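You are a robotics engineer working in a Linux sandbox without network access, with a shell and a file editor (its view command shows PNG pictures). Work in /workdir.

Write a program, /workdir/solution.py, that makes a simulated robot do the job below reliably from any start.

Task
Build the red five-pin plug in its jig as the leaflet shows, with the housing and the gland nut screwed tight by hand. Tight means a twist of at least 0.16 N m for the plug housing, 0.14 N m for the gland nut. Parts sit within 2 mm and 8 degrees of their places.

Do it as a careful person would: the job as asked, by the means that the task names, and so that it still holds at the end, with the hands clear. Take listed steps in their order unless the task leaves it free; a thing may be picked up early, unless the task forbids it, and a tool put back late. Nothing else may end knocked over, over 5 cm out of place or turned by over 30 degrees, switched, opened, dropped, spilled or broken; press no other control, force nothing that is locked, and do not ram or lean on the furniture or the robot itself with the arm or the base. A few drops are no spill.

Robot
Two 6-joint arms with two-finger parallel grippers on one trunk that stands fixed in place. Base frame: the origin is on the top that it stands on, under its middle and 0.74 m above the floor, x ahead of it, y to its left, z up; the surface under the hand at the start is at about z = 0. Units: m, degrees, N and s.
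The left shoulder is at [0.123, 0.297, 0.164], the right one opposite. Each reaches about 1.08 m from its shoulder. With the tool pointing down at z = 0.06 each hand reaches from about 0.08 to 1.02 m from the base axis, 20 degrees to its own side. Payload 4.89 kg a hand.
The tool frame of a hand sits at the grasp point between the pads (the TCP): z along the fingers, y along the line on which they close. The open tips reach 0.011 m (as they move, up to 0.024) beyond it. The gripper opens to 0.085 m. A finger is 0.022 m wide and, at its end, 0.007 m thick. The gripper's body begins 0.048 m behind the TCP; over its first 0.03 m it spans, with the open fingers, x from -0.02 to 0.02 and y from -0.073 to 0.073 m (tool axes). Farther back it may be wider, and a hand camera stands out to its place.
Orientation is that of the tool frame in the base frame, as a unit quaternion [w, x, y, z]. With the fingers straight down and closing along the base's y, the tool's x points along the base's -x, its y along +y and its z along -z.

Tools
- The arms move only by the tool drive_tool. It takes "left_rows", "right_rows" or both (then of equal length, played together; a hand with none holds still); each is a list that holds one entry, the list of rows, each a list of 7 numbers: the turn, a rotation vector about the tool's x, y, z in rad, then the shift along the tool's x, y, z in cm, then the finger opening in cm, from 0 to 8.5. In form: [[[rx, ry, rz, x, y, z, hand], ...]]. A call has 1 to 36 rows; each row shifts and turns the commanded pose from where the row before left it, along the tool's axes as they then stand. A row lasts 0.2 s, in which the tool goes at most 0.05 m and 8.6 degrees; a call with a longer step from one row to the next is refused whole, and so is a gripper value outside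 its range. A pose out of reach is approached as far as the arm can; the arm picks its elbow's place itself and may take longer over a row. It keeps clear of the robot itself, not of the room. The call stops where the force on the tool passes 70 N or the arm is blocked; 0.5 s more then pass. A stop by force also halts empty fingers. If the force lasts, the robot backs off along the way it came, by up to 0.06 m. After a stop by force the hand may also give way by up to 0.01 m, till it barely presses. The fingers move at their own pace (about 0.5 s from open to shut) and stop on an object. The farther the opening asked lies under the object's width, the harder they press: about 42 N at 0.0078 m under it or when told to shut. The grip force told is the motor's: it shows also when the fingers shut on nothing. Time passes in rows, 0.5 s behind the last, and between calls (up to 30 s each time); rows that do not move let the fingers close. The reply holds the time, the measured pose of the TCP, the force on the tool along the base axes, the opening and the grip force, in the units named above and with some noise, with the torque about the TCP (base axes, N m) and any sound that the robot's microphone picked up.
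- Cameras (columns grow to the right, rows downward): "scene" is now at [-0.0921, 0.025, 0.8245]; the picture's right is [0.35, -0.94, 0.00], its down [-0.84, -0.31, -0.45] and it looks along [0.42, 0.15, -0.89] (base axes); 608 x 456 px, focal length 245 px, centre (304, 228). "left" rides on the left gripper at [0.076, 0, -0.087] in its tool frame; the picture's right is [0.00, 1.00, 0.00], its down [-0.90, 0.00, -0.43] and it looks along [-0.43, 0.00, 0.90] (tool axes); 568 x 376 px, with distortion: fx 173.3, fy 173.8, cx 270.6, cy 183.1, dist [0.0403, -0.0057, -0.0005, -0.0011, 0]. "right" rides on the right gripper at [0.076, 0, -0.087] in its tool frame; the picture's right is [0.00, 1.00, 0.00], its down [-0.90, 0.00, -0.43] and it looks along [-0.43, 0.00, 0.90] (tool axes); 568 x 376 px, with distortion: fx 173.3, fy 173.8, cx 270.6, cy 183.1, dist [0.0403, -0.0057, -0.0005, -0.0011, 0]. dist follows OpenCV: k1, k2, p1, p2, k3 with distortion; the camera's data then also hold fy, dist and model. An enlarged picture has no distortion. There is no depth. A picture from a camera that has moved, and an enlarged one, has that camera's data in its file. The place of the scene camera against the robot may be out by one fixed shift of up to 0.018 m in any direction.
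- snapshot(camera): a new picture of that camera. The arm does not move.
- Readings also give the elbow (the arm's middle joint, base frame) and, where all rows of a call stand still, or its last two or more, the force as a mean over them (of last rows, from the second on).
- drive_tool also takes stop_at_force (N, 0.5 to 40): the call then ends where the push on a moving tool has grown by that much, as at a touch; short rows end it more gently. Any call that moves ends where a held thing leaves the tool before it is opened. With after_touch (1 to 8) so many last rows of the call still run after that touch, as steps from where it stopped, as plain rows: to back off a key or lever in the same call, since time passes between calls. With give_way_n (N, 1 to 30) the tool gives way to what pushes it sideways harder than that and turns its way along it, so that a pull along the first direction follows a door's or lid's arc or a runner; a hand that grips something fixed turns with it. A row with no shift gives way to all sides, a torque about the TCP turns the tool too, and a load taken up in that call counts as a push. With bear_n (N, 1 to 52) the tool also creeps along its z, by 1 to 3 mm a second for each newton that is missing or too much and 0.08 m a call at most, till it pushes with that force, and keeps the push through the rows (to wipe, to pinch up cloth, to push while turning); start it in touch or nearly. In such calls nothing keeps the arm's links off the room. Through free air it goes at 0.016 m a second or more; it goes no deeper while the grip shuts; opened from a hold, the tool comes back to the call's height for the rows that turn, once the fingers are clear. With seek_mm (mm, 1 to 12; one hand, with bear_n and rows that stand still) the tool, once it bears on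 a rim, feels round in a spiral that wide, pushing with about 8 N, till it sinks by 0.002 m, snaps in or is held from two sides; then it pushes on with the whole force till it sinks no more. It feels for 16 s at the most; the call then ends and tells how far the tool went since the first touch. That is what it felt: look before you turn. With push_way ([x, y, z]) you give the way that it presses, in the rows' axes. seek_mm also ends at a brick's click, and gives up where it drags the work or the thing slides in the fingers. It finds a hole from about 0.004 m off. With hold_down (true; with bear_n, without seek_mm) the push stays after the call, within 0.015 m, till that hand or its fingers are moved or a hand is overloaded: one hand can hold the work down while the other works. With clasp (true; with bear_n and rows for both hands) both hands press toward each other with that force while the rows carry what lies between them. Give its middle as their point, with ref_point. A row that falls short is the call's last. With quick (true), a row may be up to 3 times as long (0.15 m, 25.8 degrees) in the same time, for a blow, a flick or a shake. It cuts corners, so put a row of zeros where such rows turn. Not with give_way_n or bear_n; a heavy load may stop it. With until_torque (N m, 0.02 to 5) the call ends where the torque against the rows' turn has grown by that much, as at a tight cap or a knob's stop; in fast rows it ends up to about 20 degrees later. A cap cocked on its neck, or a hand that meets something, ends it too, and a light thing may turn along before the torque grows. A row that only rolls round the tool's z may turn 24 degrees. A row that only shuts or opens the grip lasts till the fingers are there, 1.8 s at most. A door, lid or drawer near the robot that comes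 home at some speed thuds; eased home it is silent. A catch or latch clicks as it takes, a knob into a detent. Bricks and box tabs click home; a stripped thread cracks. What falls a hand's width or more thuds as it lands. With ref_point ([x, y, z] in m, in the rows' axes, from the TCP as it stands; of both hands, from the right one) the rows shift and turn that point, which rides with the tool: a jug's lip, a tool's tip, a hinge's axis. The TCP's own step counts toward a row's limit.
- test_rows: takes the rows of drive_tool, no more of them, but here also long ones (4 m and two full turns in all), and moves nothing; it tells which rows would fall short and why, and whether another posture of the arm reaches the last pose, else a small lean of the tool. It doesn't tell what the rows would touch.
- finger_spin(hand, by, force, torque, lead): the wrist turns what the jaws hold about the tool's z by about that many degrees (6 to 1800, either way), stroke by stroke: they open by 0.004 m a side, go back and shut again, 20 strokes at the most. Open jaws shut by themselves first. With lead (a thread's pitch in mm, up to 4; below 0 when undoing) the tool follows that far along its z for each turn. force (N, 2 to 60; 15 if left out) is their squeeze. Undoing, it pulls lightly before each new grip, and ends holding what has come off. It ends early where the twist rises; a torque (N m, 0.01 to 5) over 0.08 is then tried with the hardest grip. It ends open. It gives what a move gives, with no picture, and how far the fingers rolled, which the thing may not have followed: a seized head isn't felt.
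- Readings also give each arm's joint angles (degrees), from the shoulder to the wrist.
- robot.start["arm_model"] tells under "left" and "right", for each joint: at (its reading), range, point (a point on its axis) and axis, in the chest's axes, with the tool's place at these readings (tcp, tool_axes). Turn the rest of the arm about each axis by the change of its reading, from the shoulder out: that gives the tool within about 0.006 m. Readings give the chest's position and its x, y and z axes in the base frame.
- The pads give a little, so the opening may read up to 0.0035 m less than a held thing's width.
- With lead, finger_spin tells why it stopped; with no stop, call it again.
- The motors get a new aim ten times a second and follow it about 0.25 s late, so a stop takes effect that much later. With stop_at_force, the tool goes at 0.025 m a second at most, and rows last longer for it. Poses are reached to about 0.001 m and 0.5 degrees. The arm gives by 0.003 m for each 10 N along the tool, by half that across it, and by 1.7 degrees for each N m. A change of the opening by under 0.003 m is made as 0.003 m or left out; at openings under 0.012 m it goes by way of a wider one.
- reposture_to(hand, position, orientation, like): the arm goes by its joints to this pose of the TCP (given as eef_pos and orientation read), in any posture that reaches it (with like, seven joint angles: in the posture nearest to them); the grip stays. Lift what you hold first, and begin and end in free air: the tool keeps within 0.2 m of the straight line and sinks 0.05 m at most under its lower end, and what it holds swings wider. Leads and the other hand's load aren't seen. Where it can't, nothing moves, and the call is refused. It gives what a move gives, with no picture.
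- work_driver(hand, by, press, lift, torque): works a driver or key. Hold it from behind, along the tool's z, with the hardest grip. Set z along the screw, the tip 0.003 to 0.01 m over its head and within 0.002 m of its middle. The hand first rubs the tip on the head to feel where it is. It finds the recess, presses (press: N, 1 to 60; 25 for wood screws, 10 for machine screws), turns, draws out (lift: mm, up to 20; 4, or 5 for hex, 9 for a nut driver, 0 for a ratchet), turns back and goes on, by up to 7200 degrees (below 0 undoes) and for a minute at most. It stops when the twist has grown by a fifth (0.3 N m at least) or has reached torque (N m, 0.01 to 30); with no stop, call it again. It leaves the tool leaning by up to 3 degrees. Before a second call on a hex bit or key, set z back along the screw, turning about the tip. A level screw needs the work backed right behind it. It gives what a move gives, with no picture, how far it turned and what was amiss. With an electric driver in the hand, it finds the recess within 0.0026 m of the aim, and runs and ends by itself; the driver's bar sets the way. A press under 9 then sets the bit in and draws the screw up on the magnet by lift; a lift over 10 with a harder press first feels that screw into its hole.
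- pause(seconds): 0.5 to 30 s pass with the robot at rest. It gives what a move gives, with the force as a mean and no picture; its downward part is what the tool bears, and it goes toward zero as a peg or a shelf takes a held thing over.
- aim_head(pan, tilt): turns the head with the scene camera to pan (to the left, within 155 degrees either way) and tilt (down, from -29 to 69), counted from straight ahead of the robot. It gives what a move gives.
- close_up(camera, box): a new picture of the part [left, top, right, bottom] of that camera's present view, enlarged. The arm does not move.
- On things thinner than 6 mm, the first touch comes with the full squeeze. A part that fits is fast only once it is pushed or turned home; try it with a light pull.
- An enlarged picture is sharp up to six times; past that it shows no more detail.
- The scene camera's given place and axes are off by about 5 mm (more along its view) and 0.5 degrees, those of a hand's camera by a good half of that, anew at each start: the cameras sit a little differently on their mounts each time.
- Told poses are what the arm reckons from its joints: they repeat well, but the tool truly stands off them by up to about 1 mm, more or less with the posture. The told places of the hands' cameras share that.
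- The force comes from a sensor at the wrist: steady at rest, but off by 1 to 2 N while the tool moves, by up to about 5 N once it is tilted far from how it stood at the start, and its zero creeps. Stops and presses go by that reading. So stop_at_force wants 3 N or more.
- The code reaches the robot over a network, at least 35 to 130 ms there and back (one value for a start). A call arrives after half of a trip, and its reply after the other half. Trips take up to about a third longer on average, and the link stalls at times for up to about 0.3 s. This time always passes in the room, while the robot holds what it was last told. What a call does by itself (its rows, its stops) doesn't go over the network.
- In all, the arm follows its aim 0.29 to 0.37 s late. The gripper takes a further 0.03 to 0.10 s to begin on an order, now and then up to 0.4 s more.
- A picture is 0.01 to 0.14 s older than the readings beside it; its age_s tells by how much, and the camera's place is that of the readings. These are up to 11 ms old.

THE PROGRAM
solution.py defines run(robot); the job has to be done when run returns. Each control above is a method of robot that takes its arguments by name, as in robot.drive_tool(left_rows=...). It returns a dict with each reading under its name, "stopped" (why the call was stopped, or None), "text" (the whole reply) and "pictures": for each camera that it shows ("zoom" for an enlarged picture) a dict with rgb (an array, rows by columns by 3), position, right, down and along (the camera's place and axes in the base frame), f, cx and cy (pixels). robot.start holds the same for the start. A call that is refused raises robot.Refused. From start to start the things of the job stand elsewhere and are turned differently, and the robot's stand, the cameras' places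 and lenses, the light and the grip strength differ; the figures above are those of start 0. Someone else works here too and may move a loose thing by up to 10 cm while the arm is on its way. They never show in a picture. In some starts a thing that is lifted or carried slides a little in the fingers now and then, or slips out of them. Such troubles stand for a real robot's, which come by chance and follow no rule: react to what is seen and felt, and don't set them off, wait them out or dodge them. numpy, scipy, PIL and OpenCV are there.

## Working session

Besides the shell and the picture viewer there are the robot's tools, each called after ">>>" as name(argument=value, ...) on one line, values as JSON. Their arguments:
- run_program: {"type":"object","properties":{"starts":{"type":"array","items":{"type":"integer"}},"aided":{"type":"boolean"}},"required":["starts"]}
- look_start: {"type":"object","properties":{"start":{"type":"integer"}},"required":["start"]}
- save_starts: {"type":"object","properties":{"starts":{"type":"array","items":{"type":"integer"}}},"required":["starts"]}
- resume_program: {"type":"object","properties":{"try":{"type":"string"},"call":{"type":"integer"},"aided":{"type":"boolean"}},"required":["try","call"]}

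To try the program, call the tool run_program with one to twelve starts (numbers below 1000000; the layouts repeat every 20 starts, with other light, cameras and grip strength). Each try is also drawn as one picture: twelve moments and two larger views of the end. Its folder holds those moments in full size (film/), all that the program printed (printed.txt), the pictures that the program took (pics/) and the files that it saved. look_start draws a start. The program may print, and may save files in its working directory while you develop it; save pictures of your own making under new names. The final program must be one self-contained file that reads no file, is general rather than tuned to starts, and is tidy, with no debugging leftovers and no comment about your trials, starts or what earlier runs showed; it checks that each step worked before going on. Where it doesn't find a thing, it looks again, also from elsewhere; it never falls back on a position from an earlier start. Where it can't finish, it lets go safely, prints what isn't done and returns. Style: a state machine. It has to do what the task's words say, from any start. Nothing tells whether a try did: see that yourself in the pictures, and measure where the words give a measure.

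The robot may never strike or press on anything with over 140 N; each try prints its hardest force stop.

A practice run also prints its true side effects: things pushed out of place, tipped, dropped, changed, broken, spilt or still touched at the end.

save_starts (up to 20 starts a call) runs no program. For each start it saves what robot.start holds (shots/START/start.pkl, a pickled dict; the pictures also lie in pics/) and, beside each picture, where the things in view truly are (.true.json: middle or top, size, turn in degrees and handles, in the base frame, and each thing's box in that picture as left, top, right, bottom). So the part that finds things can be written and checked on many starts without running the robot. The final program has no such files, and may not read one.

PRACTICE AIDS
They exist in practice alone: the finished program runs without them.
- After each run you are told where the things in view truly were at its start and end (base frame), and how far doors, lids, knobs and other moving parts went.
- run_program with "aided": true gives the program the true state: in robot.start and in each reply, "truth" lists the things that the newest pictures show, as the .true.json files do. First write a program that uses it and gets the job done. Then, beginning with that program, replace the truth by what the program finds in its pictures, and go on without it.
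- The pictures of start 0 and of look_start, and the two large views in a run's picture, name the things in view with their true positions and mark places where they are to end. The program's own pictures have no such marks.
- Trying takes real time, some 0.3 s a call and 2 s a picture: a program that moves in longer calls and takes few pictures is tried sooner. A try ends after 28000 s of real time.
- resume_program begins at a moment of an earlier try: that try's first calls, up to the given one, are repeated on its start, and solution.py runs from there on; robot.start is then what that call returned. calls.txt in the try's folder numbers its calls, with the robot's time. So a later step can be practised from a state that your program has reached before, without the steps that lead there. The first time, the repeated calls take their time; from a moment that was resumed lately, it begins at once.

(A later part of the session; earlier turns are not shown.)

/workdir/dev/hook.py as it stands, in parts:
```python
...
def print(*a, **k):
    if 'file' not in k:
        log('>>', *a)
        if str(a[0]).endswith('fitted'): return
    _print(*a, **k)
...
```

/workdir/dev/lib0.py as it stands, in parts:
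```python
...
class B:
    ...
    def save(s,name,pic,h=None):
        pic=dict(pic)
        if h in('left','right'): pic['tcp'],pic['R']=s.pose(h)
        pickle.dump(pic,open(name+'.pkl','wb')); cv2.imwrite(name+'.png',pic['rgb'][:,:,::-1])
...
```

View /workdir/check058.png

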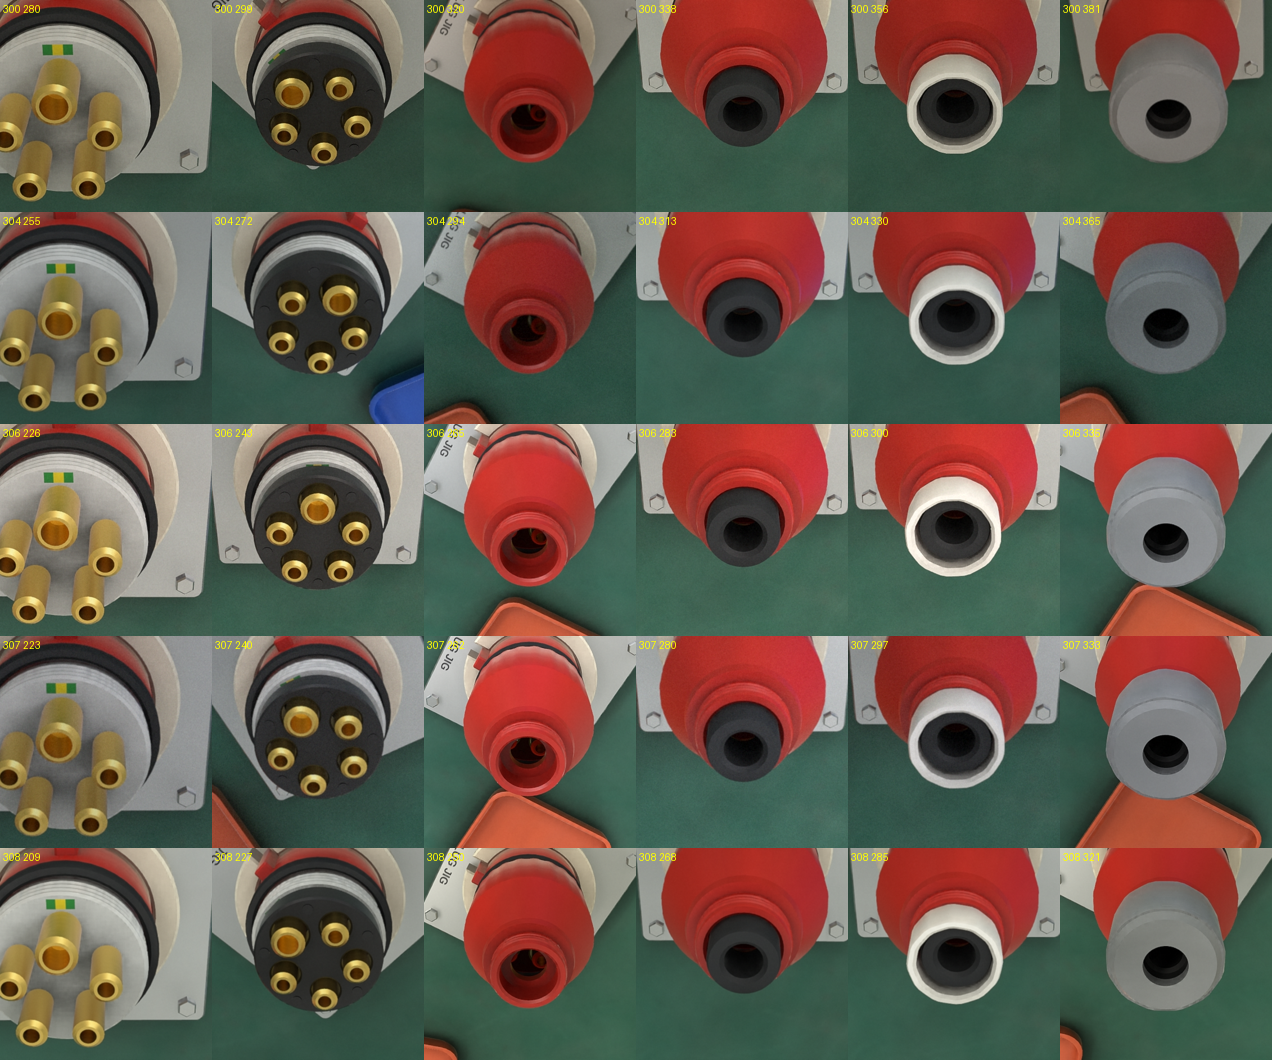

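>>> run_program(starts=[312,313,314,315,316,317,318,319,40417,77013,123456,650004])

```text
start 312: the program ran to its end; ended at 649 s after 304 calls; force stops 0; side effects: none; picture: runs/059_start312/film.png
truly, at the start (base frame, m): plug shroud middle [0.336, 0.337, 0.031], turned -104.0 degrees; pin retainer middle [0.321, -0.042, 0.01], turned -94.0 degrees; gasket middle [0.256, 0.358, 0.007], turned -104.0 degrees; cable seal middle [0.316, -0.107, 0.013], turned -94.0 degrees; clamp ring middle [0.312, -0.159, 0.01], turned -94.0 degrees; plug housing middle [0.356, 0.42, 0.036], turned -104.0 degrees; gland nut middle [0.277, 0.442, 0.017], turned -104.0 degrees; five-pin plug leaflet middle [0.534, 0.034, 0.133], turned -94.0 degrees; housing tray middle [0.307, 0.389, 0.007], turned -104.0 degrees; gland tray middle [0.317, -0.097, 0.007], turned -94.0 degrees; pin holder middle [0.201, -0.052, 0.014], turned -92.0 degrees; scorched tier middle [0.33, -0.39, 0.021], turned -90.0 degrees
truly, at the end (base frame, m): plug shroud middle [0.248, 0.15, 0.039], turned -90.0 degrees; pin retainer middle [0.25, 0.15, 0.071], turned -90.0 degrees; gasket middle [0.25, 0.15, 0.052], turned -123.0 degrees; cable seal middle [0.25, 0.15, 0.118], turned -94.0 degrees; clamp ring middle [0.25, 0.15, 0.124], turned -94.0 degrees; plug housing middle [0.25, 0.15, 0.087], turned -103.0 degrees; gland nut middle [0.25, 0.15, 0.123], turned -104.0 degrees; scorched tier middle [0.33, -0.39, 0.021], turned -90.0 degrees; gland tray middle [0.317, -0.097, 0.007], turned -94.0 degrees; housing tray middle [0.307, 0.389, 0.007], turned -104.0 degrees; tower lid middle [0.225, -0.39, 0.007], turned -90.0 degrees; pin holder middle [0.201, -0.052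, 0.014], turned -92.0 degrees; socket tier middle [0.33, -0.49, 0.021], turned -90.0 degrees; five-pin plug leaflet middle [0.534, 0.034, 0.133], turned -94.0 degrees; charger tier middle [0.225, -0.49, 0.015], turned -90.0 degrees
shroud: fitted
gasket: fitted
earth pin: fitted
thin pin: fitted
thin pin: fitted
thin pin: fitted
thin pin: fitted
retainer: fitted
housing: fitted
cable seal: fitted
clamp ring: fitted
gland nut: fitted
The plug is built.

start 313: the program ran to its end; ended at 661 s after 313 calls; force stops 0; side effects: none; picture: runs/059_start313/film.png
truly, at the start (base frame, m): plug shroud middle [0.209, 0.165, 0.031], turned -77.0 degrees; pin retainer middle [0.335, -0.145, 0.01], turned -90.0 degrees; gasket middle [0.128, 0.147, 0.007], turned -77.0 degrees; cable seal middle [0.335, -0.21, 0.013], turned -90.0 degrees; clamp ring middle [0.335, -0.262, 0.01], turned -90.0 degrees; plug housing middle [0.19, 0.247, 0.036], turned -77.0 degrees; gland nut middle [0.109, 0.232, 0.017], turned -77.0 degrees; five-pin plug leaflet middle [0.525, 0.047, 0.133], turned -96.0 degrees; scorched tier middle [0.33, -0.54, 0.021], turned -90.0 degrees; tower leaflet middle [0.564, -0.78, 0.133], turned -90.0 degrees; gland tray middle [0.335, -0.2, 0.007], turned -90.0 degrees; socket tier middle [0.33, -0.64, 0.021], turned -90.0 degrees; pin holder middle [0.223, -0.21, 0.014], turned -78.0 degrees
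truly, at the end (base frame, m): plug shroud middle [0.248, 0.0, 0.039], turned -90.0 degrees; pin retainer middle [0.25, -0.001, 0.071], turned -90.0 degrees; gasket middle [0.25, -0.001, 0.052], turned -62.0 degrees; cable seal middle [0.25, -0.001, 0.118], turned -92.0 degrees; clamp ring middle [0.249, -0.001, 0.124], turned -91.0 degrees; plug housing middle [0.25, 0.0, 0.087], turned -62.0 degrees; gland nut middle [0.25, 0.0, 0.123], turned -17.0 degrees; scorched tier middle [0.33, -0.54, 0.021], turned -90.0 degrees; gland tray middle [0.335, -0.2, 0.007], turned -90.0 degrees; pin holder middle [0.223, -0.21, 0.014], turned -78.0 degrees; tower lid middle [0.225, -0.54, 0.007], turned -90.0 degrees; socket tier middle [0.33, -0.64, 0.021], turned -90.0 degrees; housing tray middle [0.16, 0.197, 0.007], turned -77.0 degrees; charger tier middle [0.225, -0.64, 0.015], turned -90.0 degrees; electric cross screwdriver middle [0.289, 0.77, 0.159], turned -90.0 degrees
shroud: fitted
gasket: fitted
earth pin: fitted
thin pin: fitted
thin pin: fitted
thin pin: fitted
thin pin: fitted
retainer: fitted
housing: fitted
cable seal: fitted
clamp ring: fitted
gland nut: fitted
The plug is built.

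start 314: the program ran to its end; ended at 605 s after 283 calls; force stops 0; side effects: none; picture: runs/059_start314/film.png
truly, at the start (base frame, m): plug shroud middle [0.308, 0.201, 0.031], turned -92.0 degrees; pin retainer middle [0.367, -0.159, 0.01], turned -86.0 degrees; gasket middle [0.226, 0.205, 0.007], turned -92.0 degrees; cable seal middle [0.371, -0.223, 0.013], turned -86.0 degrees; clamp ring middle [0.375, -0.275, 0.01], turned -86.0 degrees; thick earth pin middle [0.189, -0.079, 0.038], turned -61.0 degrees; plug housing middle [0.311, 0.286, 0.036], turned -92.0 degrees; gland nut middle [0.229, 0.292, 0.017], turned -92.0 degrees; five-pin plug leaflet middle [0.563, -0.021, 0.133], turned -86.0 degrees; gland tray middle [0.371, -0.213, 0.007], turned -86.0 degrees; scorched tier middle [0.38, -0.54, 0.021], turned -90.0 degrees; housing tray middle [0.269, 0.245, 0.007], turned -92.0 degrees; tower lid middle [0.275, -0.54, 0.007], turned -90.0 degrees; socket tier middle [0.38, -0.64, 0.021], turned -90.0 degrees
truly, at the end (base frame, m): plug shroud middle [0.298, 0.0, 0.039], turned -92.0 degrees; pin retainer middle [0.3, -0.001, 0.071], turned -92.0 degrees; gasket middle [0.3, -0.001, 0.052], turned -91.0 degrees; cable seal middle [0.3, -0.001, 0.118], turned -86.0 degrees; clamp ring middle [0.3, 0.0, 0.124], turned -87.0 degrees; plug housing middle [0.3, 0.0, 0.087], turned -94.0 degrees; gland nut middle [0.3, 0.0, 0.123], turned -94.0 degrees; scorched tier middle [0.38, -0.54, 0.021], turned -90.0 degrees; housing tray middle [0.269, 0.245, 0.007], turned -92.0 degrees; tower lid middle [0.275, -0.54, 0.007], turned -90.0 degrees; gland tray middle [0.371, -0.213, 0.007], turned -86.0 degrees; socket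 tier middle [0.38, -0.64, 0.021], turned -90.0 degrees; charger tier middle [0.275, -0.64, 0.015], turned -90.0 degrees; electric cross screwdriver middle [0.339, 0.77, 0.159], turned -90.0 degrees
shroud: fitted
gasket: fitted
earth pin: fitted
thin pin: fitted
thin pin: fitted
thin pin: fitted
thin pin: fitted
retainer: fitted
housing: fitted
cable seal: fitted
clamp ring: fitted
gland nut: fitted
The plug is built.

start 315: the program ran to its end; ended at 703 s after 363 calls; force stops 0; side effects: none; picture: runs/059_start315/film.png
truly, at the start (base frame, m): plug shroud middle [0.203, 0.131, 0.031], turned -99.0 degrees; pin retainer middle [0.269, -0.214, 0.01], turned -95.0 degrees; gasket middle [0.122, 0.146, 0.007], turned -99.0 degrees; cable seal middle [0.263, -0.278, 0.013], turned -95.0 degrees; clamp ring middle [0.259, -0.33, 0.01], turned -95.0 degrees; plug housing middle [0.216, 0.215, 0.036], turned -99.0 degrees; gland nut middle [0.136, 0.232, 0.017], turned -99.0 degrees; five-pin plug leaflet middle [0.463, 0.055, 0.133], turned -94.0 degrees; tower leaflet middle [0.514, -0.83, 0.133], turned -90.0 degrees; socket tier middle [0.28, -0.69, 0.021], turned -90.0 degrees; tower foot middle [0.205, -0.83, 0.07], turned -90.0 degrees; charger tier middle [0.175, -0.69, 0.015], turned -90.0 degrees; scorched tier middle [0.28, -0.59, 0.021], turned -90.0 degrees; new tier middle [0.175, -0.97, 0.021], turned -90.0 degrees; gland tray middle [0.264, -0.269, 0.007], turned -95.0 degrees; tower lid middle [0.175, -0.59, 0.007], turned -90.0 degrees
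truly, at the end (base frame, m): plug shroud middle [0.198, -0.05, 0.039], turned -91.0 degrees; pin retainer middle [0.2, -0.051, 0.071], turned -90.0 degrees; gasket middle [0.2, -0.051, 0.052], turned -100.0 degrees; cable seal middle [0.2, -0.051, 0.118], turned -103.0 degrees; clamp ring middle [0.201, -0.051, 0.124], turned -100.0 degrees; plug housing middle [0.2, -0.05, 0.087], turned -100.0 degrees; gland nut middle [0.2, -0.05, 0.123], turned -53.0 degrees; scorched tier middle [0.28, -0.59, 0.021], turned -90.0 degrees; gland tray middle [0.264, -0.269, 0.007], turned -95.0 degrees; five-pin plug leaflet middle [0.463, 0.055, 0.133], turned -94.0 degrees; tower lid middle [0.175, -0.59, 0.007], turned -90.0 degrees; housing tray middle [0.17, 0.18, 0.007], turned -99.0 degrees; socket tier middle [0.28, -0.69, 0.021], turned -90.0 degrees; pin holder middle [0.133, -0.234, 0.014], turned -76.0 degrees; electric cross screwdriver middle [0.239, 0.72, 0.159], turned -90.0 degrees; charger tier middle [0.175, -0.69, 0.015], turned -90.0 degrees
shroud: fitted
gasket: fitted
earth pin: fitted
thin pin: fitted
thin pin: fitted
thin pin: fitted
thin pin: fitted
retainer: fitted
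housing: fitted
cable seal: fitted
clamp ring: fitted
gland nut: fitted
The plug is built.

start 316: the program ran to its end; ended at 660 s after 304 calls; force stops 0; side effects: none; picture: runs/059_start316/film.png
truly, at the start (base frame, m): plug shroud middle [0.322, 0.207, 0.031], turned -59.0 degrees; pin retainer middle [0.38, -0.127, 0.01], turned -82.0 degrees; gasket middle [0.251, 0.164, 0.007], turned -59.0 degrees; cable seal middle [0.39, -0.192, 0.013], turned -82.0 degrees; clamp ring middle [0.397, -0.243, 0.01], turned -82.0 degrees; plug housing middle [0.278, 0.279, 0.036], turned -59.0 degrees; gland nut middle [0.206, 0.239, 0.017], turned -59.0 degrees; five-pin plug leaflet middle [0.597, -0.115, 0.133], turned -93.0 degrees; tower leaflet middle [0.614, -0.78, 0.133], turned -90.0 degrees; gland tray middle [0.388, -0.182, 0.007], turned -82.0 degrees; housing tray middle [0.265, 0.222, 0.007], turned -59.0 degrees
truly, at the end (base frame, m): plug shroud middle [0.298, 0.0, 0.039], turned -90.0 degrees; gasket middle [0.3, -0.001, 0.052], turned -57.0 degrees; cable seal middle [0.3, -0.001, 0.118], turned -86.0 degrees; clamp ring middle [0.3, -0.001, 0.124], turned -80.0 degrees; plug housing middle [0.3, 0.0, 0.087], turned -59.0 degrees; gland nut middle [0.3, 0.0, 0.123], turned -58.0 degrees; scorched tier middle [0.38, -0.54, 0.021], turned -90.0 degrees; tower lid middle [0.275, -0.54, 0.007], turned -90.0 degrees; housing tray middle [0.265, 0.222, 0.007], turned -59.0 degrees; gland tray middle [0.388, -0.182, 0.007], turned -82.0 degrees; socket tier middle [0.38, -0.64, 0.021], turned -90.0 degrees; charger tier middle [0.275, -0.64, 0.015], turned -90.0 degrees; electric cross screwdriver middle [0.339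, 0.77, 0.159], turned -90.0 degrees; five-pin plug leaflet middle [0.597, -0.115, 0.133], turned -93.0 degrees; way bar (green end pushed in: it drives in; red: o middle [0.334, 0.77, 0.108], slid to 0.005 (shut -0.005, open 0.005)
truly, parts that move: way bar (green end pushed in: it drives in; red: o slides from -5 (shut) to 5 (open) mm: 5 at the start, 5 to 5 on the way, 5 at the end
shroud: slipped out of the fingers
shroud: fitted
gasket: fitted
earth pin: fitted
thin pin: fitted
thin pin: fitted
thin pin: fitted
thin pin: fitted
retainer: fitted
housing: fitted
cable seal: fitted
clamp ring: fitted
gland nut: fitted
The plug is built.

start 317: the program ran to its end; ended at 651 s after 279 calls; force stops 0; side effects: none; picture: runs/059_start317/film.png
truly, at the start (base frame, m): plug shroud middle [0.249, 0.146, 0.031], turned -86.0 degrees; pin retainer middle [0.255, -0.148, 0.01], turned -85.0 degrees; gasket middle [0.167, 0.141, 0.007], turned -86.0 degrees; cable seal middle [0.26, -0.213, 0.013], turned -85.0 degrees; clamp ring middle [0.264, -0.265, 0.01], turned -85.0 degrees; plug housing middle [0.242, 0.231, 0.036], turned -86.0 degrees; gland nut middle [0.16, 0.228, 0.017], turned -86.0 degrees; five-pin plug leaflet middle [0.454, 0.052, 0.133], turned -89.0 degrees; scorched tier middle [0.28, -0.54, 0.021], turned -90.0 degrees; socket tier middle [0.28, -0.64, 0.021], turned -90.0 degrees; tower leaflet middle [0.514, -0.78, 0.133], turned -90.0 degrees; gland tray middle [0.26, -0.203, 0.007], turned -85.0 degrees
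truly, at the end (base frame, m): plug shroud middle [0.198, 0.0, 0.039], turned -91.0 degrees; gasket middle [0.2, 0.0, 0.052], turned -86.0 degrees; cable seal middle [0.2, -0.001, 0.118], turned -105.0 degrees; plug housing middle [0.2, 0.0, 0.087], turned -87.0 degrees; gland nut middle [0.2, 0.0, 0.123], turned -74.0 degrees; scorched tier middle [0.28, -0.54, 0.021], turned -90.0 degrees; gland tray middle [0.26, -0.203, 0.007], turned -85.0 degrees; tower lid middle [0.175, -0.54, 0.007], turned -90.0 degrees; housing tray middle [0.205, 0.186, 0.007], turned -86.0 degrees; socket tier middle [0.28, -0.64, 0.021], turned -90.0 degrees; five-pin plug leaflet middle [0.454, 0.052, 0.133], turned -89.0 degrees; charger tier middle [0.175, -0.64, 0.015], turned -90.0 degrees
shroud: fitted
gasket: fitted
earth pin: fitted
thin pin: fitted
thin pin: fitted
thin pin: fitted
thin pin: fitted
retainer: fitted
housing: fitted
cable seal: fitted
clamp ring: fitted
gland nut: fitted
The plug is built.

start 318: the program ran to its end; ended at 615 s after 274 calls; force stops 0; side effects: none; picture: runs/059_start318/film.png
truly, at the start (base frame, m): plug shroud middle [0.341, 0.15, 0.031], turned -119.0 degrees; pin retainer middle [0.411, -0.164, 0.01], turned -110.0 degrees; gasket middle [0.269, 0.191, 0.007], turned -119.0 degrees; cable seal middle [0.389, -0.225, 0.013], turned -110.0 degrees; clamp ring middle [0.371, -0.274, 0.01], turned -110.0 degrees; plug housing middle [0.381, 0.225, 0.036], turned -119.0 degrees; gland nut middle [0.311, 0.267, 0.017], turned -119.0 degrees; five-pin plug leaflet middle [0.601, -0.009, 0.133], turned -93.0 degrees; gland tray middle [0.392, -0.216, 0.007], turned -110.0 degrees; scorched tier middle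 [0.38, -0.54, 0.021], turned -90.0 degrees; housing tray middle [0.326, 0.207, 0.007], turned -119.0 degrees; tower leaflet middle [0.614, -0.78, 0.133], turned -90.0 degrees; pin holder middle [0.171, -0.163, 0.014], turned -122.0 degrees
truly, at the end (base frame, m): plug shroud middle [0.298, 0.0, 0.039], turned -90.0 degrees; pin retainer middle [0.3, -0.001, 0.071], turned -90.0 degrees; gasket middle [0.3, -0.001, 0.052], turned -119.0 degrees; cable seal middle [0.3, -0.001, 0.118], turned -108.0 degrees; clamp ring middle [0.3, -0.001, 0.124], turned -109.0 degrees; plug housing middle [0.3, 0.0, 0.087], turned -119.0 degrees; gland nut middle [0.3, 0.0, 0.123], turned -119.0 degrees; scorched tier middle [0.38, -0.54, 0.021], turned -90.0 degrees; tower lid middle [0.275, -0.54, 0.007], turned -90.0 degrees; gland tray middle [0.392, -0.216, 0.007], turned -110.0 degrees; housing tray middle [0.326, 0.207, 0.007], turned -119.0 degrees; socket tier middle [0.38, -0.64, 0.021], turned -90.0 degrees; charger tier middle [0.275, -0.64, 0.015], turned -90.0 degrees; pin holder middle [0.171, -0.163, 0.014], turned -122.0 degrees; electric cross screwdriver middle [0.339, 0.77, 0.159], turned -90.0 degrees
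shroud: fitted
gasket: fitted
earth pin: fitted
thin pin: fitted
thin pin: fitted
thin pin: fitted
thin pin: fitted
retainer: fitted
housing: fitted
cable seal: fitted
clamp ring: fitted
gland nut: fitted
The plug is built.

start 319: the program ran to its end; ended at 623 s after 284 calls; force stops 0; side effects: none; picture: runs/059_start319/film.png
truly, at the start (base frame, m): plug shroud middle [0.31, 0.189, 0.031], turned -77.0 degrees; pin retainer middle [0.373, -0.174, 0.01], turned -103.0 degrees; gasket middle [0.229, 0.171, 0.007], turned -77.0 degrees; cable seal middle [0.358, -0.237, 0.013], turned -103.0 degrees; clamp ring middle [0.347, -0.288, 0.01], turned -103.0 degrees; plug housing middle [0.289, 0.272, 0.036], turned -77.0 degrees; gland nut middle [0.209, 0.256, 0.017], turned -77.0 degrees; five-pin plug leaflet middle [0.591, -0.019, 0.133], turned -85.0 degrees; scorched tier middle [0.38, -0.54, 0.021], turned -90.0 degrees; socket tier middle [0.38, -0.64, 0.021], turned -90.0 degrees; tower lid middle [0.275, -0.54, 0.007], turned -90.0 degrees; tower leaflet middle [0.614, -0.78, 0.133], turned -90.0 degrees; charger tier middle [0.275, -0.64, 0.015], turned -90.0 degrees; gland tray middle [0.361, -0.228, 0.007], turned -103.0 degrees
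truly, at the end (base frame, m): plug shroud middle [0.298, 0.0, 0.039], turned -89.0 degrees; gasket middle [0.3, 0.001, 0.052], turned -74.0 degrees; cable seal middle [0.3, 0.0, 0.118], turned -72.0 degrees; plug housing middle [0.3, 0.0, 0.087], turned -77.0 degrees; gland nut middle [0.3, 0.0, 0.123], turned -74.0 degrees; scorched tier middle [0.38, -0.54, 0.021], turned -90.0 degrees; gland tray middle [0.361, -0.228, 0.007], turned -103.0 degrees; tower lid middle [0.275, -0.54, 0.007], turned -90.0 degrees; housing tray middle [0.26, 0.222, 0.007], turned -77.0 degrees; socket tier middle [0.38, -0.64, 0.021], turned -90.0 degrees; pin holder middle [0.189, -0.16, 0.014], turned -60.0 degrees; charger tier middle [0.275, -0.64, 0.015], turned -90.0 degrees; electric cross screwdriver middle [0.339, 0.77, 0.159], turned -90.0 degrees
shroud: fitted
gasket: fitted
earth pin: fitted
thin pin: fitted
thin pin: fitted
thin pin: fitted
thin pin: fitted
retainer: fitted
housing: fitted
cable seal: fitted
clamp ring: fitted
gland nut: fitted
The plug is built.

start 40417: the program ran to its end; ended at 632 s after 290 calls; force stops 0; side effects: none; picture: runs/059_start40417/film.png
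truly, at the start (base frame, m): plug shroud middle [0.249, 0.146, 0.031], turned -86.0 degrees; pin retainer middle [0.255, -0.148, 0.01], turned -85.0 degrees; gasket middle [0.167, 0.141, 0.007], turned -86.0 degrees; cable seal middle [0.26, -0.213, 0.013], turned -85.0 degrees; clamp ring middle [0.264, -0.265, 0.01], turned -85.0 degrees; plug housing middle [0.242, 0.231, 0.036], turned -86.0 degrees; gland nut middle [0.16, 0.228, 0.017], turned -86.0 degrees; five-pin plug leaflet middle [0.454, 0.052, 0.133], turned -89.0 degrees; scorched tier middle [0.28, -0.54, 0.021], turned -90.0 degrees; gland tray middle [0.259, -0.203, 0.007], turned -85.0 degrees; socket tier middle [0.28, -0.64, 0.021], turned -90.0 degrees; tower leaflet middle [0.514, -0.78, 0.133], turned -90.0 degrees
truly, at the end (base frame, m): plug shroud middle [0.198, 0.0, 0.039], turned -91.0 degrees; gasket middle [0.2, -0.001, 0.052], turned -66.0 degrees; cable seal middle [0.2, -0.001, 0.118], turned -103.0 degrees; plug housing middle [0.2, 0.0, 0.087], turned -86.0 degrees; gland nut middle [0.2, 0.0, 0.123], turned -71.0 degrees; scorched tier middle [0.28, -0.54, 0.021], turned -90.0 degrees; gland tray middle [0.259, -0.203, 0.007], turned -85.0 degrees; tower lid middle [0.175, -0.54, 0.007], turned -90.0 degrees; housing tray middle [0.205, 0.186, 0.007], turned -86.0 degrees; socket tier middle [0.28, -0.64, 0.021], turned -90.0 degrees; five-pin plug leaflet middle [0.454, 0.052, 0.133], turned -89.0 degrees; electric cross screwdriver middle [0.239, 0.77, 0.159], turned -90.0 degrees; charger tier middle [0.175, -0.64, 0.015], turned -90.0 degrees
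shroud: fitted
gasket: fitted
earth pin: fitted
thin pin: fitted
thin pin: fitted
thin pin: fitted
thin pin: fitted
retainer: fitted
housing: fitted
cable seal: fitted
clamp ring: fitted
gland nut: fitted
The plug is built.

start 77013: the program ran to its end; ended at 688 s after 312 calls; force stops 0; side effects: none; picture: runs/059_start77013/film.png
truly, at the start (base frame, m): plug shroud middle [0.209, 0.165, 0.031], turned -77.0 degrees; pin retainer middle [0.335, -0.145, 0.01], turned -90.0 degrees; gasket middle [0.128, 0.147, 0.007], turned -77.0 degrees; cable seal middle [0.335, -0.21, 0.013], turned -90.0 degrees; clamp ring middle [0.335, -0.262, 0.01], turned -90.0 degrees; plug housing middle [0.19, 0.247, 0.036], turned -77.0 degrees; gland nut middle [0.109, 0.232, 0.017], turned -77.0 degrees; five-pin plug leaflet middle [0.525, 0.047, 0.133], turned -96.0 degrees; tower leaflet middle [0.564, -0.78, 0.133], turned -90.0 degrees
truly, at the end (base frame, m): plug shroud middle [0.248, 0.0, 0.039], turned -90.0 degrees; pin retainer middle [0.25, 0.0, 0.071], turned -90.0 degrees; gasket middle [0.25, -0.001, 0.052], turned -62.0 degrees; cable seal middle [0.249, 0.0, 0.118], turned -32.0 degrees; clamp ring middle [0.25, 0.0, 0.124], turned -91.0 degrees; plug housing middle [0.25, 0.0, 0.087], turned -62.0 degrees; gland nut middle [0.25, 0.0, 0.123], turned -16.0 degrees; scorched tier middle [0.33, -0.54, 0.021], turned -90.0 degrees; gland tray middle [0.335, -0.2, 0.007], turned -90.0 degrees; tower lid middle [0.225, -0.54, 0.007], turned -90.0 degrees; pin holder middle [0.223, -0.21, 0.014], turned -78.0 degrees; socket tier middle [0.33, -0.64, 0.021], turned -90.0 degrees; housing tray middle [0.16, 0.197, 0.007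], turned -77.0 degrees; charger tier middle [0.225, -0.64, 0.015], turned -90.0 degrees; electric cross screwdriver middle [0.289, 0.77, 0.159], turned -90.0 degrees; five-pin plug leaflet middle [0.525, 0.047, 0.133], turned -96.0 degrees
shroud: fitted
gasket: fitted
earth pin: fitted
thin pin: fitted
thin pin: fitted
thin pin: fitted
thin pin: fitted
retainer: fitted
housing: fitted
cable seal: fitted
clamp ring: fitted
gland nut: fitted
The plug is built.

start 123456: the program ran to its end; ended at 601 s after 286 calls; force stops 0; side effects: none; picture: runs/059_start123456/film.png
truly, at the start (base frame, m): plug shroud middle [0.322, 0.206, 0.031], turned -59.0 degrees; pin retainer middle [0.38, -0.127, 0.01], turned -82.0 degrees; gasket middle [0.251, 0.164, 0.007], turned -59.0 degrees; cable seal middle [0.39, -0.192, 0.013], turned -82.0 degrees; clamp ring middle [0.397, -0.243, 0.01], turned -82.0 degrees; plug housing middle [0.278, 0.279, 0.036], turned -59.0 degrees; gland nut middle [0.206, 0.239, 0.017], turned -59.0 degrees; five-pin plug leaflet middle [0.597, -0.116, 0.133], turned -93.0 degrees; gland tray middle [0.388, -0.182, 0.007], turned -82.0 degrees; housing tray middle [0.265, 0.222, 0.007], turned -59.0 degrees
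truly, at the end (base frame, m): plug shroud middle [0.298, 0.0, 0.039], turned -92.0 degrees; pin retainer middle [0.3, -0.001, 0.071], turned -92.0 degrees; gasket middle [0.301, -0.001, 0.052], turned -59.0 degrees; cable seal middle [0.3, -0.001, 0.118], turned -85.0 degrees; clamp ring middle [0.3, -0.001, 0.124], turned -83.0 degrees; plug housing middle [0.3, 0.0, 0.087], turned -60.0 degrees; gland nut middle [0.3, 0.0, 0.123], turned -61.0 degrees; scorched tier middle [0.38, -0.54, 0.021], turned -90.0 degrees; tower lid middle [0.275, -0.54, 0.007], turned -90.0 degrees; housing tray middle [0.265, 0.222, 0.007], turned -59.0 degrees; gland tray middle [0.388, -0.182, 0.007], turned -82.0 degrees; socket tier middle [0.38, -0.64, 0.021], turned -90.0 degrees; charger tier middle [0.275, -0.64, 0.015], turned -90.0 degrees; electric cross screwdriver middle [0.339, 0.77, 0.159], turned -90.0 degrees; five-pin plug leaflet middle [0.597, -0.116, 0.133], turned -93.0 degrees; way bar (green end pushed in: it drives in; red: o middle [0.334, 0.77, 0.108], slid to 0.005 (shut -0.005, open 0.005)
truly, parts that move: way bar (green end pushed in: it drives in; red: o slides from -5 (shut) to 5 (open) mm: 5 at the start, 5 to 5 on the way, 5 at the end
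shroud: fitted
gasket: fitted
earth pin: fitted
thin pin: fitted
thin pin: fitted
thin pin: fitted
thin pin: fitted
retainer: fitted
housing: fitted
cable seal: fitted
clamp ring: fitted
gland nut: fitted
The plug is built.

start 650004: the program ran to its end; ended at 648 s after 303 calls; force stops 0; side effects: none; picture: runs/059_start650004/film.png
truly, at the start (base frame, m): plug shroud middle [0.285, 0.244, 0.031], turned -120.0 degrees; pin retainer middle [0.285, -0.085, 0.01], turned -122.0 degrees; gasket middle [0.214, 0.286, 0.007], turned -120.0 degrees; cable seal middle [0.25, -0.14, 0.013], turned -122.0 degrees; clamp ring middle [0.223, -0.184, 0.01], turned -122.0 degrees; plug housing middle [0.327, 0.319, 0.036], turned -120.0 degrees; gland nut middle [0.257, 0.362, 0.017], turned -120.0 degrees; five-pin plug leaflet middle [0.532, 0.161, 0.133], turned -93.0 degrees; housing tray middle [0.272, 0.302, 0.007], turned -120.0 degrees; gland tray middle [0.256, -0.132, 0.007], turned -122.0 degrees; scorched tier middle [0.33, -0.44, 0.021], turned -90.0 degrees
truly, at the end (base frame, m): plug shroud middle [0.248, 0.1, 0.039], turned -90.0 degrees; pin retainer middle [0.25, 0.099, 0.071], turned -91.0 degrees; gasket middle [0.25, 0.1, 0.052], turned -124.0 degrees; cable seal middle [0.25, 0.1, 0.118], turned -122.0 degrees; plug housing middle [0.25, 0.1, 0.087], turned -120.0 degrees; gland nut middle [0.25, 0.1, 0.123], turned -120.0 degrees; scorched tier middle [0.33, -0.44, 0.021], turned -90.0 degrees; gland tray middle [0.256, -0.132, 0.007], turned -122.0 degrees; tower lid middle [0.225, -0.44, 0.007], turned -90.0 degrees; housing tray middle [0.272, 0.302, 0.007], turned -120.0 degrees; socket tier middle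 [0.33, -0.54, 0.021], turned -90.0 degrees; charger tier middle [0.225, -0.54, 0.015], turned -90.0 degrees; five-pin plug leaflet middle [0.532, 0.161, 0.133], turned -93.0 degrees
shroud: fitted
gasket: fitted
earth pin: fitted
thin pin: fitted
thin pin: fitted
thin pin: fitted
thin pin: fitted
retainer: fitted
housing: fitted
cable seal: fitted
clamp ring: fitted
gland nut: fitted
The plug is built.
```

```bash
cd /workdir && for s in 213 215 212; do echo "== $s"; awk '/\[gland nut\]/{p=1} p' runs/053_start$s/log.txt | cut -c1-420 | grep -i "take\|spin\|rose\|yaw\|^[A-Z]" | head -24; done
python3 - <<'E'
import os
from PIL import Image, ImageDraw
def sheet(S,name,cols,W):
    per=len(cols)
    n=12//per if per<=3 else 1
    n=min(n,3)
    rows=(len(S)+n-1)//n
    im=Image.new('RGB',(W*per*n,W*rows)); dr=ImageDraw.Draw(im)
    for j,(run,s) in enumerate(S):
        d=f'runs/{run}_start{s}/pics'
        f=sorted(x for x in os.listdir(d) if x.endswith('zoom.png'))
        for c,k in enumerate(cols):
            i=Image.open(f'{d}/{f[k]}').convert('RGB')
            w,h=i.size; m=min(w,h)
            i=i.crop(((w-m)//2,(h-m)//2,(w+m)//2,(h+m)//2)).resize((W,W))
            x,y=((j%n)*per+c)*W,(j//n)*W
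            im.paste(i,(x,y)); dr.text((x+3,y+3),f'{s} {f[k][:3]}',fill=(255,255,0))
    im.save(name)
S=[('058',s) for s in (301,302,303,305,309,310,311)]+[('059',s) for s in (312,313,314,315,316,317,318,319,40417,77013,123456,650004)]
sheet(S,'check059.png',(-16,-13,-4),150)
E
```

```text
== 213
== 215
== 212awk: fatal: cannot open file `runs/053_start213/log.txt' for reading: No such file or directory
awk: fatal: cannot open file `runs/053_start215/log.txt' for reading: No such file or directory
awk: fatal: cannot open file `runs/053_start212/log.txt' for reading: No such file or directory
```

View /workdir/check059.png

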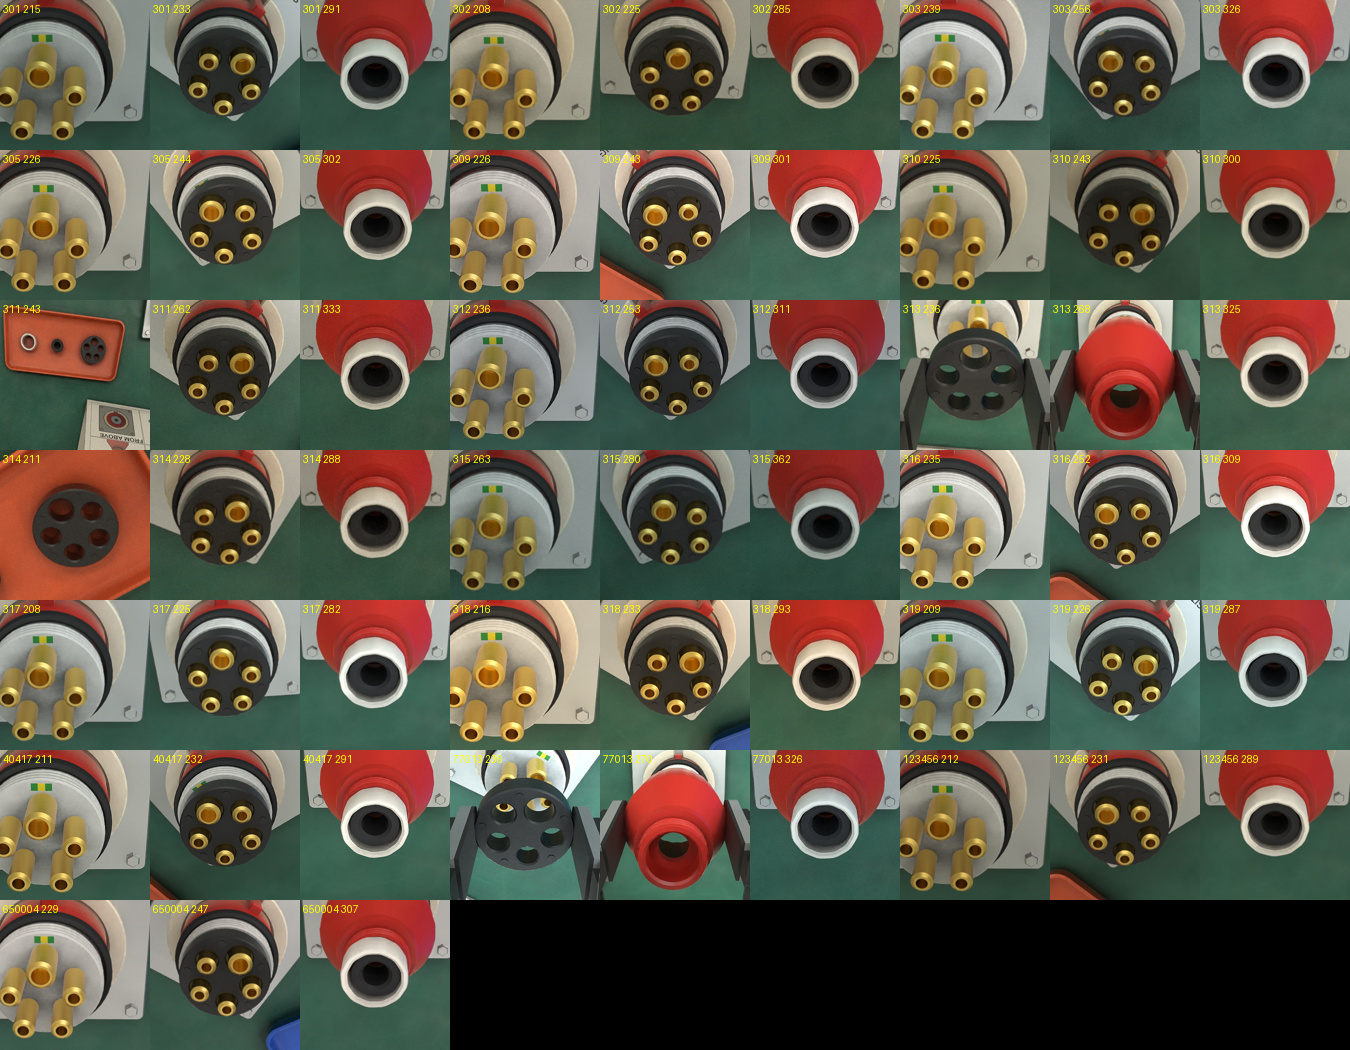

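View /workdir/runs/059_start316/film.png

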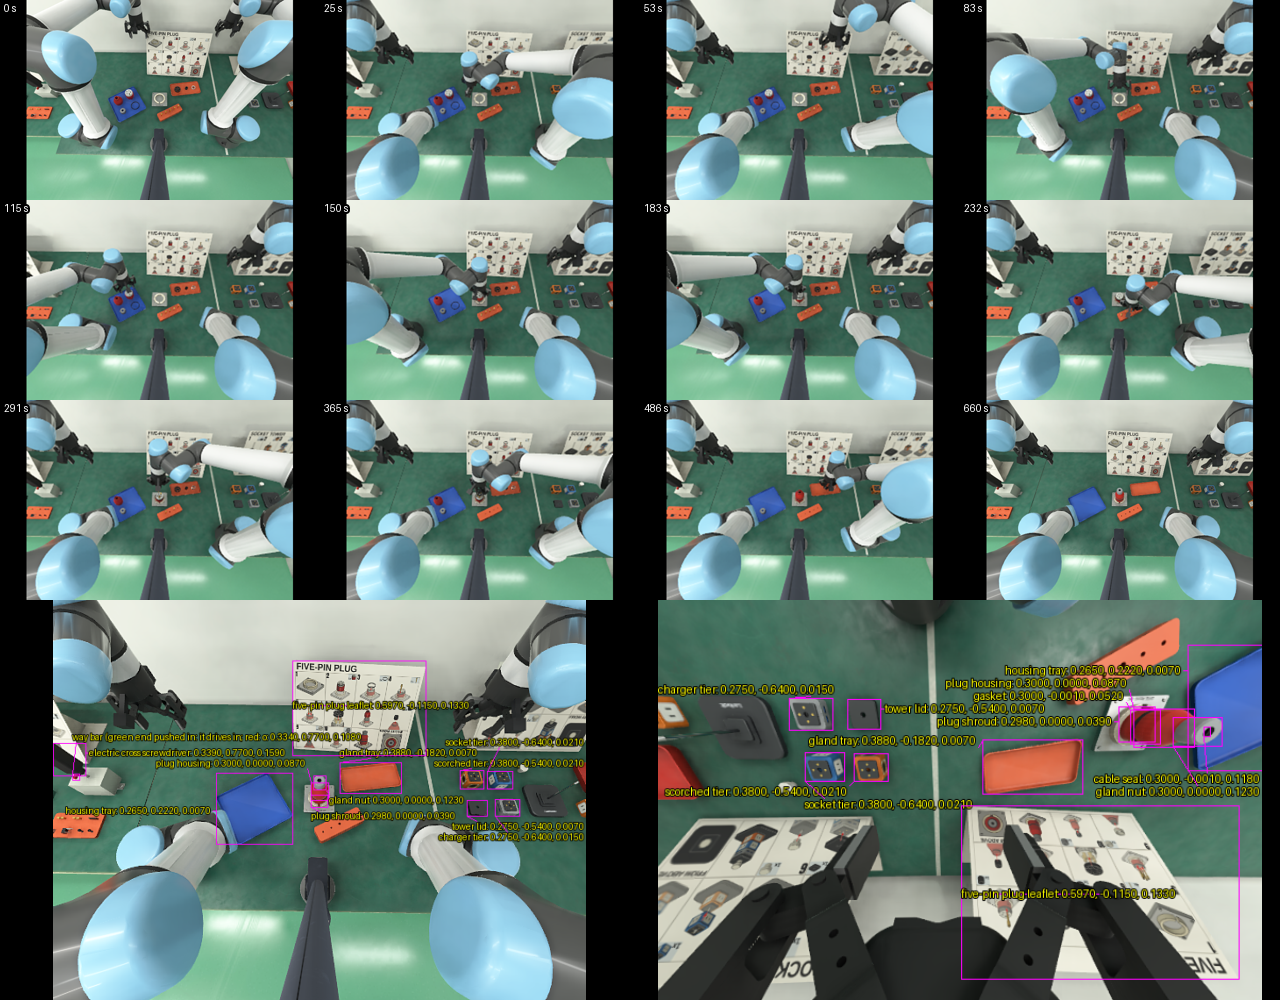

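```bash
cd /workdir && python3 - <<'E'
import os
from PIL import Image, ImageDraw
W=150
im=Image.new('RGB',(W*9,W*4)); dr=ImageDraw.Draw(im)
for r,s in enumerate((313,77013)):
    d=f'runs/059_start{s}/pics'
    f=sorted(x for x in os.listdir(d) if x.endswith('zoom.png'))[-18:]
    for c,n in enumerate(f):
        i=Image.open(f'{d}/{n}').convert('RGB')
        w,h=i.size; m=min(w,h)
        i=i.crop(((w-m)//2,(h-m)//2,(w+m)//2,(h+m)//2)).resize((W,W))
        x,y=(c%9)*W,(2*r+c//9)*W
        im.paste(i,(x,y)); dr.text((x+3,y+3),f'{s} {n[:3]}',fill=(255,255,0))
im.save('check059b.png')
E
tail -12 runs/059_start313/calls.txt; grep -n "def spin" -A16 src/d_arm.py; grep -n "twist" src/*.py | head; grep -n "def get_round" -A16 src/f_job.py; grep -n "def withdraw" -A10 src/f_job.py
```

```text
302 561.1 s drive_tool
303 562.0 s drive_tool
304 564.5 s drive_tool
305 565.6 s drive_tool
306 566.5 s drive_tool
307 567.6 s drive_tool
308 570.1 s drive_tool
309 646.4 s finger_spin
310 647.5 s drive_tool
311 651.3 s drive_tool
312 651.3 s close_up
313 660.8 s drive_tool
161:    def spin(self, angle, lead, torque):
162-        """Screws the part between the fingers; tells why that stopped early, if it did."""
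163-        self.reply = self.robot.finger_spin(hand=self.side, by=angle, force=15, torque=torque, lead=lead)
164-        self.accept_pose()
165-        return self.reply["stopped"] or ""
166-
167-    def look(self, point, size):
168-        """An enlarged picture that shows `size` mm around a point."""
169-        lens = self.lens
170-        x, y, depth = apply(inverse(self.tool @ CAMERA @ nudge(self.mount)), point)
171-        height, width = lens["rgb"].shape[:2]
172-        depth = max(depth, 30.0)
173-        half = np.array([width, height]) * np.clip(lens["f"] * size / depth / height, 1 / 6, 1) / 2
174-        middle = lens["f"] * np.array([x, y]) / depth + [lens["cx"], lens["cy"]]
175-        middle = np.clip(middle, half, [width, height] - half)
176-        box = [int(round(value)) for value in (*(middle - half), *(middle + half))]
177-        picture = self.robot.close_up(camera=self.side, box=box)["pictures"]["zoom"]
src/f_job.py:27:    twist: float = 0.0      # N m, to which it is tightened
src/f_job.py:71:    Step(HOUSING, SHROUD, seat=43, caught=52, tips=18, width=56.8, lead=3, twist=0.3),
src/f_job.py:74:    Step(NUT, HOUSING, seat=98, caught=107, tips=8, width=36.7, lead=2, twist=0.26),
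src/f_job.py:634:        self.tight = any("rose to the torque" in arm.spin(angle, step.lead, step.twist) for angle in (1500, 400))
src/f_job.py:645:        if not any("has come off" in arm.spin(-1200, -step.lead, 3 * step.twist) for _ in range(3)):
617:    def get_round(self):
618-        """Brings the upright, open hand round the part on its thread; backs out if a finger lands on it."""
619-        arm, step = self.arm, self.step
620-        x, y, z = origin(self.seat(arm))
621-        tool = pointing_down(x, y, z + 6 + step.tips + finger_reach(step.width), np.clip(arm.yaw, -105, 105))
622-        arm.move_exactly(at_height(tool, max(arm.aim[2, 3], tool[2, 3])), opening=step.width + 13, settle=0)
623-        if arm.aim[2, 3] > tool[2, 3] + 3 and arm.feel(origin(tool) - origin(arm.aim), 6, step=4):
624-            self.withdraw()
625-            return False
626-        return True
627-
628-    def screw(self):
629-        """Turns the part home by hand, until the wrist feels that it is tight."""
630-        self.count("tighten it", 6)
631-        arm, step = self.arm, self.step
632-        if not self.get_round():
633-            return self.doubt()
613:    def withdraw(self):
614-        arm = self.arm
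615-        arm.move(at_height(arm.aim, max(arm.aim[2, 3] + 10, self.top_with_part() + 45)), settle=0)
616-
617-    def get_round(self):
618-        """Brings the upright, open hand round the part on its thread; backs out if a finger lands on it."""
619-        arm, step = self.arm, self.step
620-        x, y, z = origin(self.seat(arm))
621-        tool = pointing_down(x, y, z + 6 + step.tips + finger_reach(step.width), np.clip(arm.yaw, -105, 105))
622-        arm.move_exactly(at_height(tool, max(arm.aim[2, 3], tool[2, 3])), opening=step.width + 13, settle=0)
623-        if arm.aim[2, 3] > tool[2, 3] + 3 and arm.feel(origin(tool) - origin(arm.aim), 6, step=4):
```

View /workdir/check059b.png

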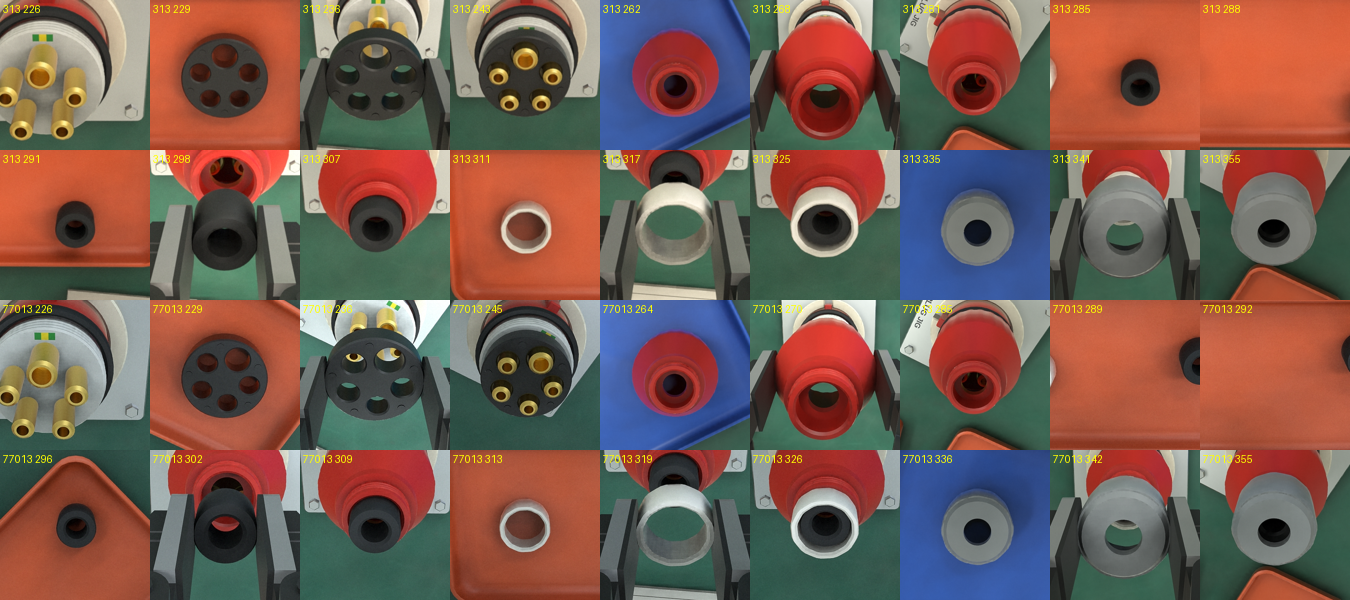

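```bash
cd /workdir && cp solution.py /tmp/solution_final.py && cat > solution.py <<'E'
import numpy as np
def run(robot):
    print(robot.start.get("stopped"))
    r = robot.pause(seconds=1)
    side = min(("left", "right"), key=lambda s: np.hypot(r[s + "_eef_pos"][0] - 0.25, r[s + "_eef_pos"][1]))
    gap = r[side + "_finger_gap"] * 100
    rows = lambda rz, hand, n: {side + "_rows": [[[0, 0, rz, 0, 0, 0, hand]] * n]}
    r = robot.drive_tool(**rows(0, 2.5, 5))
    r = robot.pause(seconds=1)
    zero = r[side + "_torque"][2]
    print(side, "gap", gap, r[side + "_finger_gap"], "torque", zero)
    for k in range(8):
        robot.drive_tool(**rows(np.radians(0.25), 2.5, 1))
        r = robot.pause(seconds=0.6)
        print(f"turned {0.25 * (k + 1):.2f} deg, twist {r[side + '_torque'][2] - zero:.3f}")
        if abs(r[side + "_torque"][2] - zero) > 0.27:
            break
    robot.drive_tool(**rows(0, 5.0, 4))
    robot.drive_tool(**{side + "_rows": [[[0, 0, 0, 0, 0, -2, 5.0]] * 4]})
E
```

```text
(no output)
```

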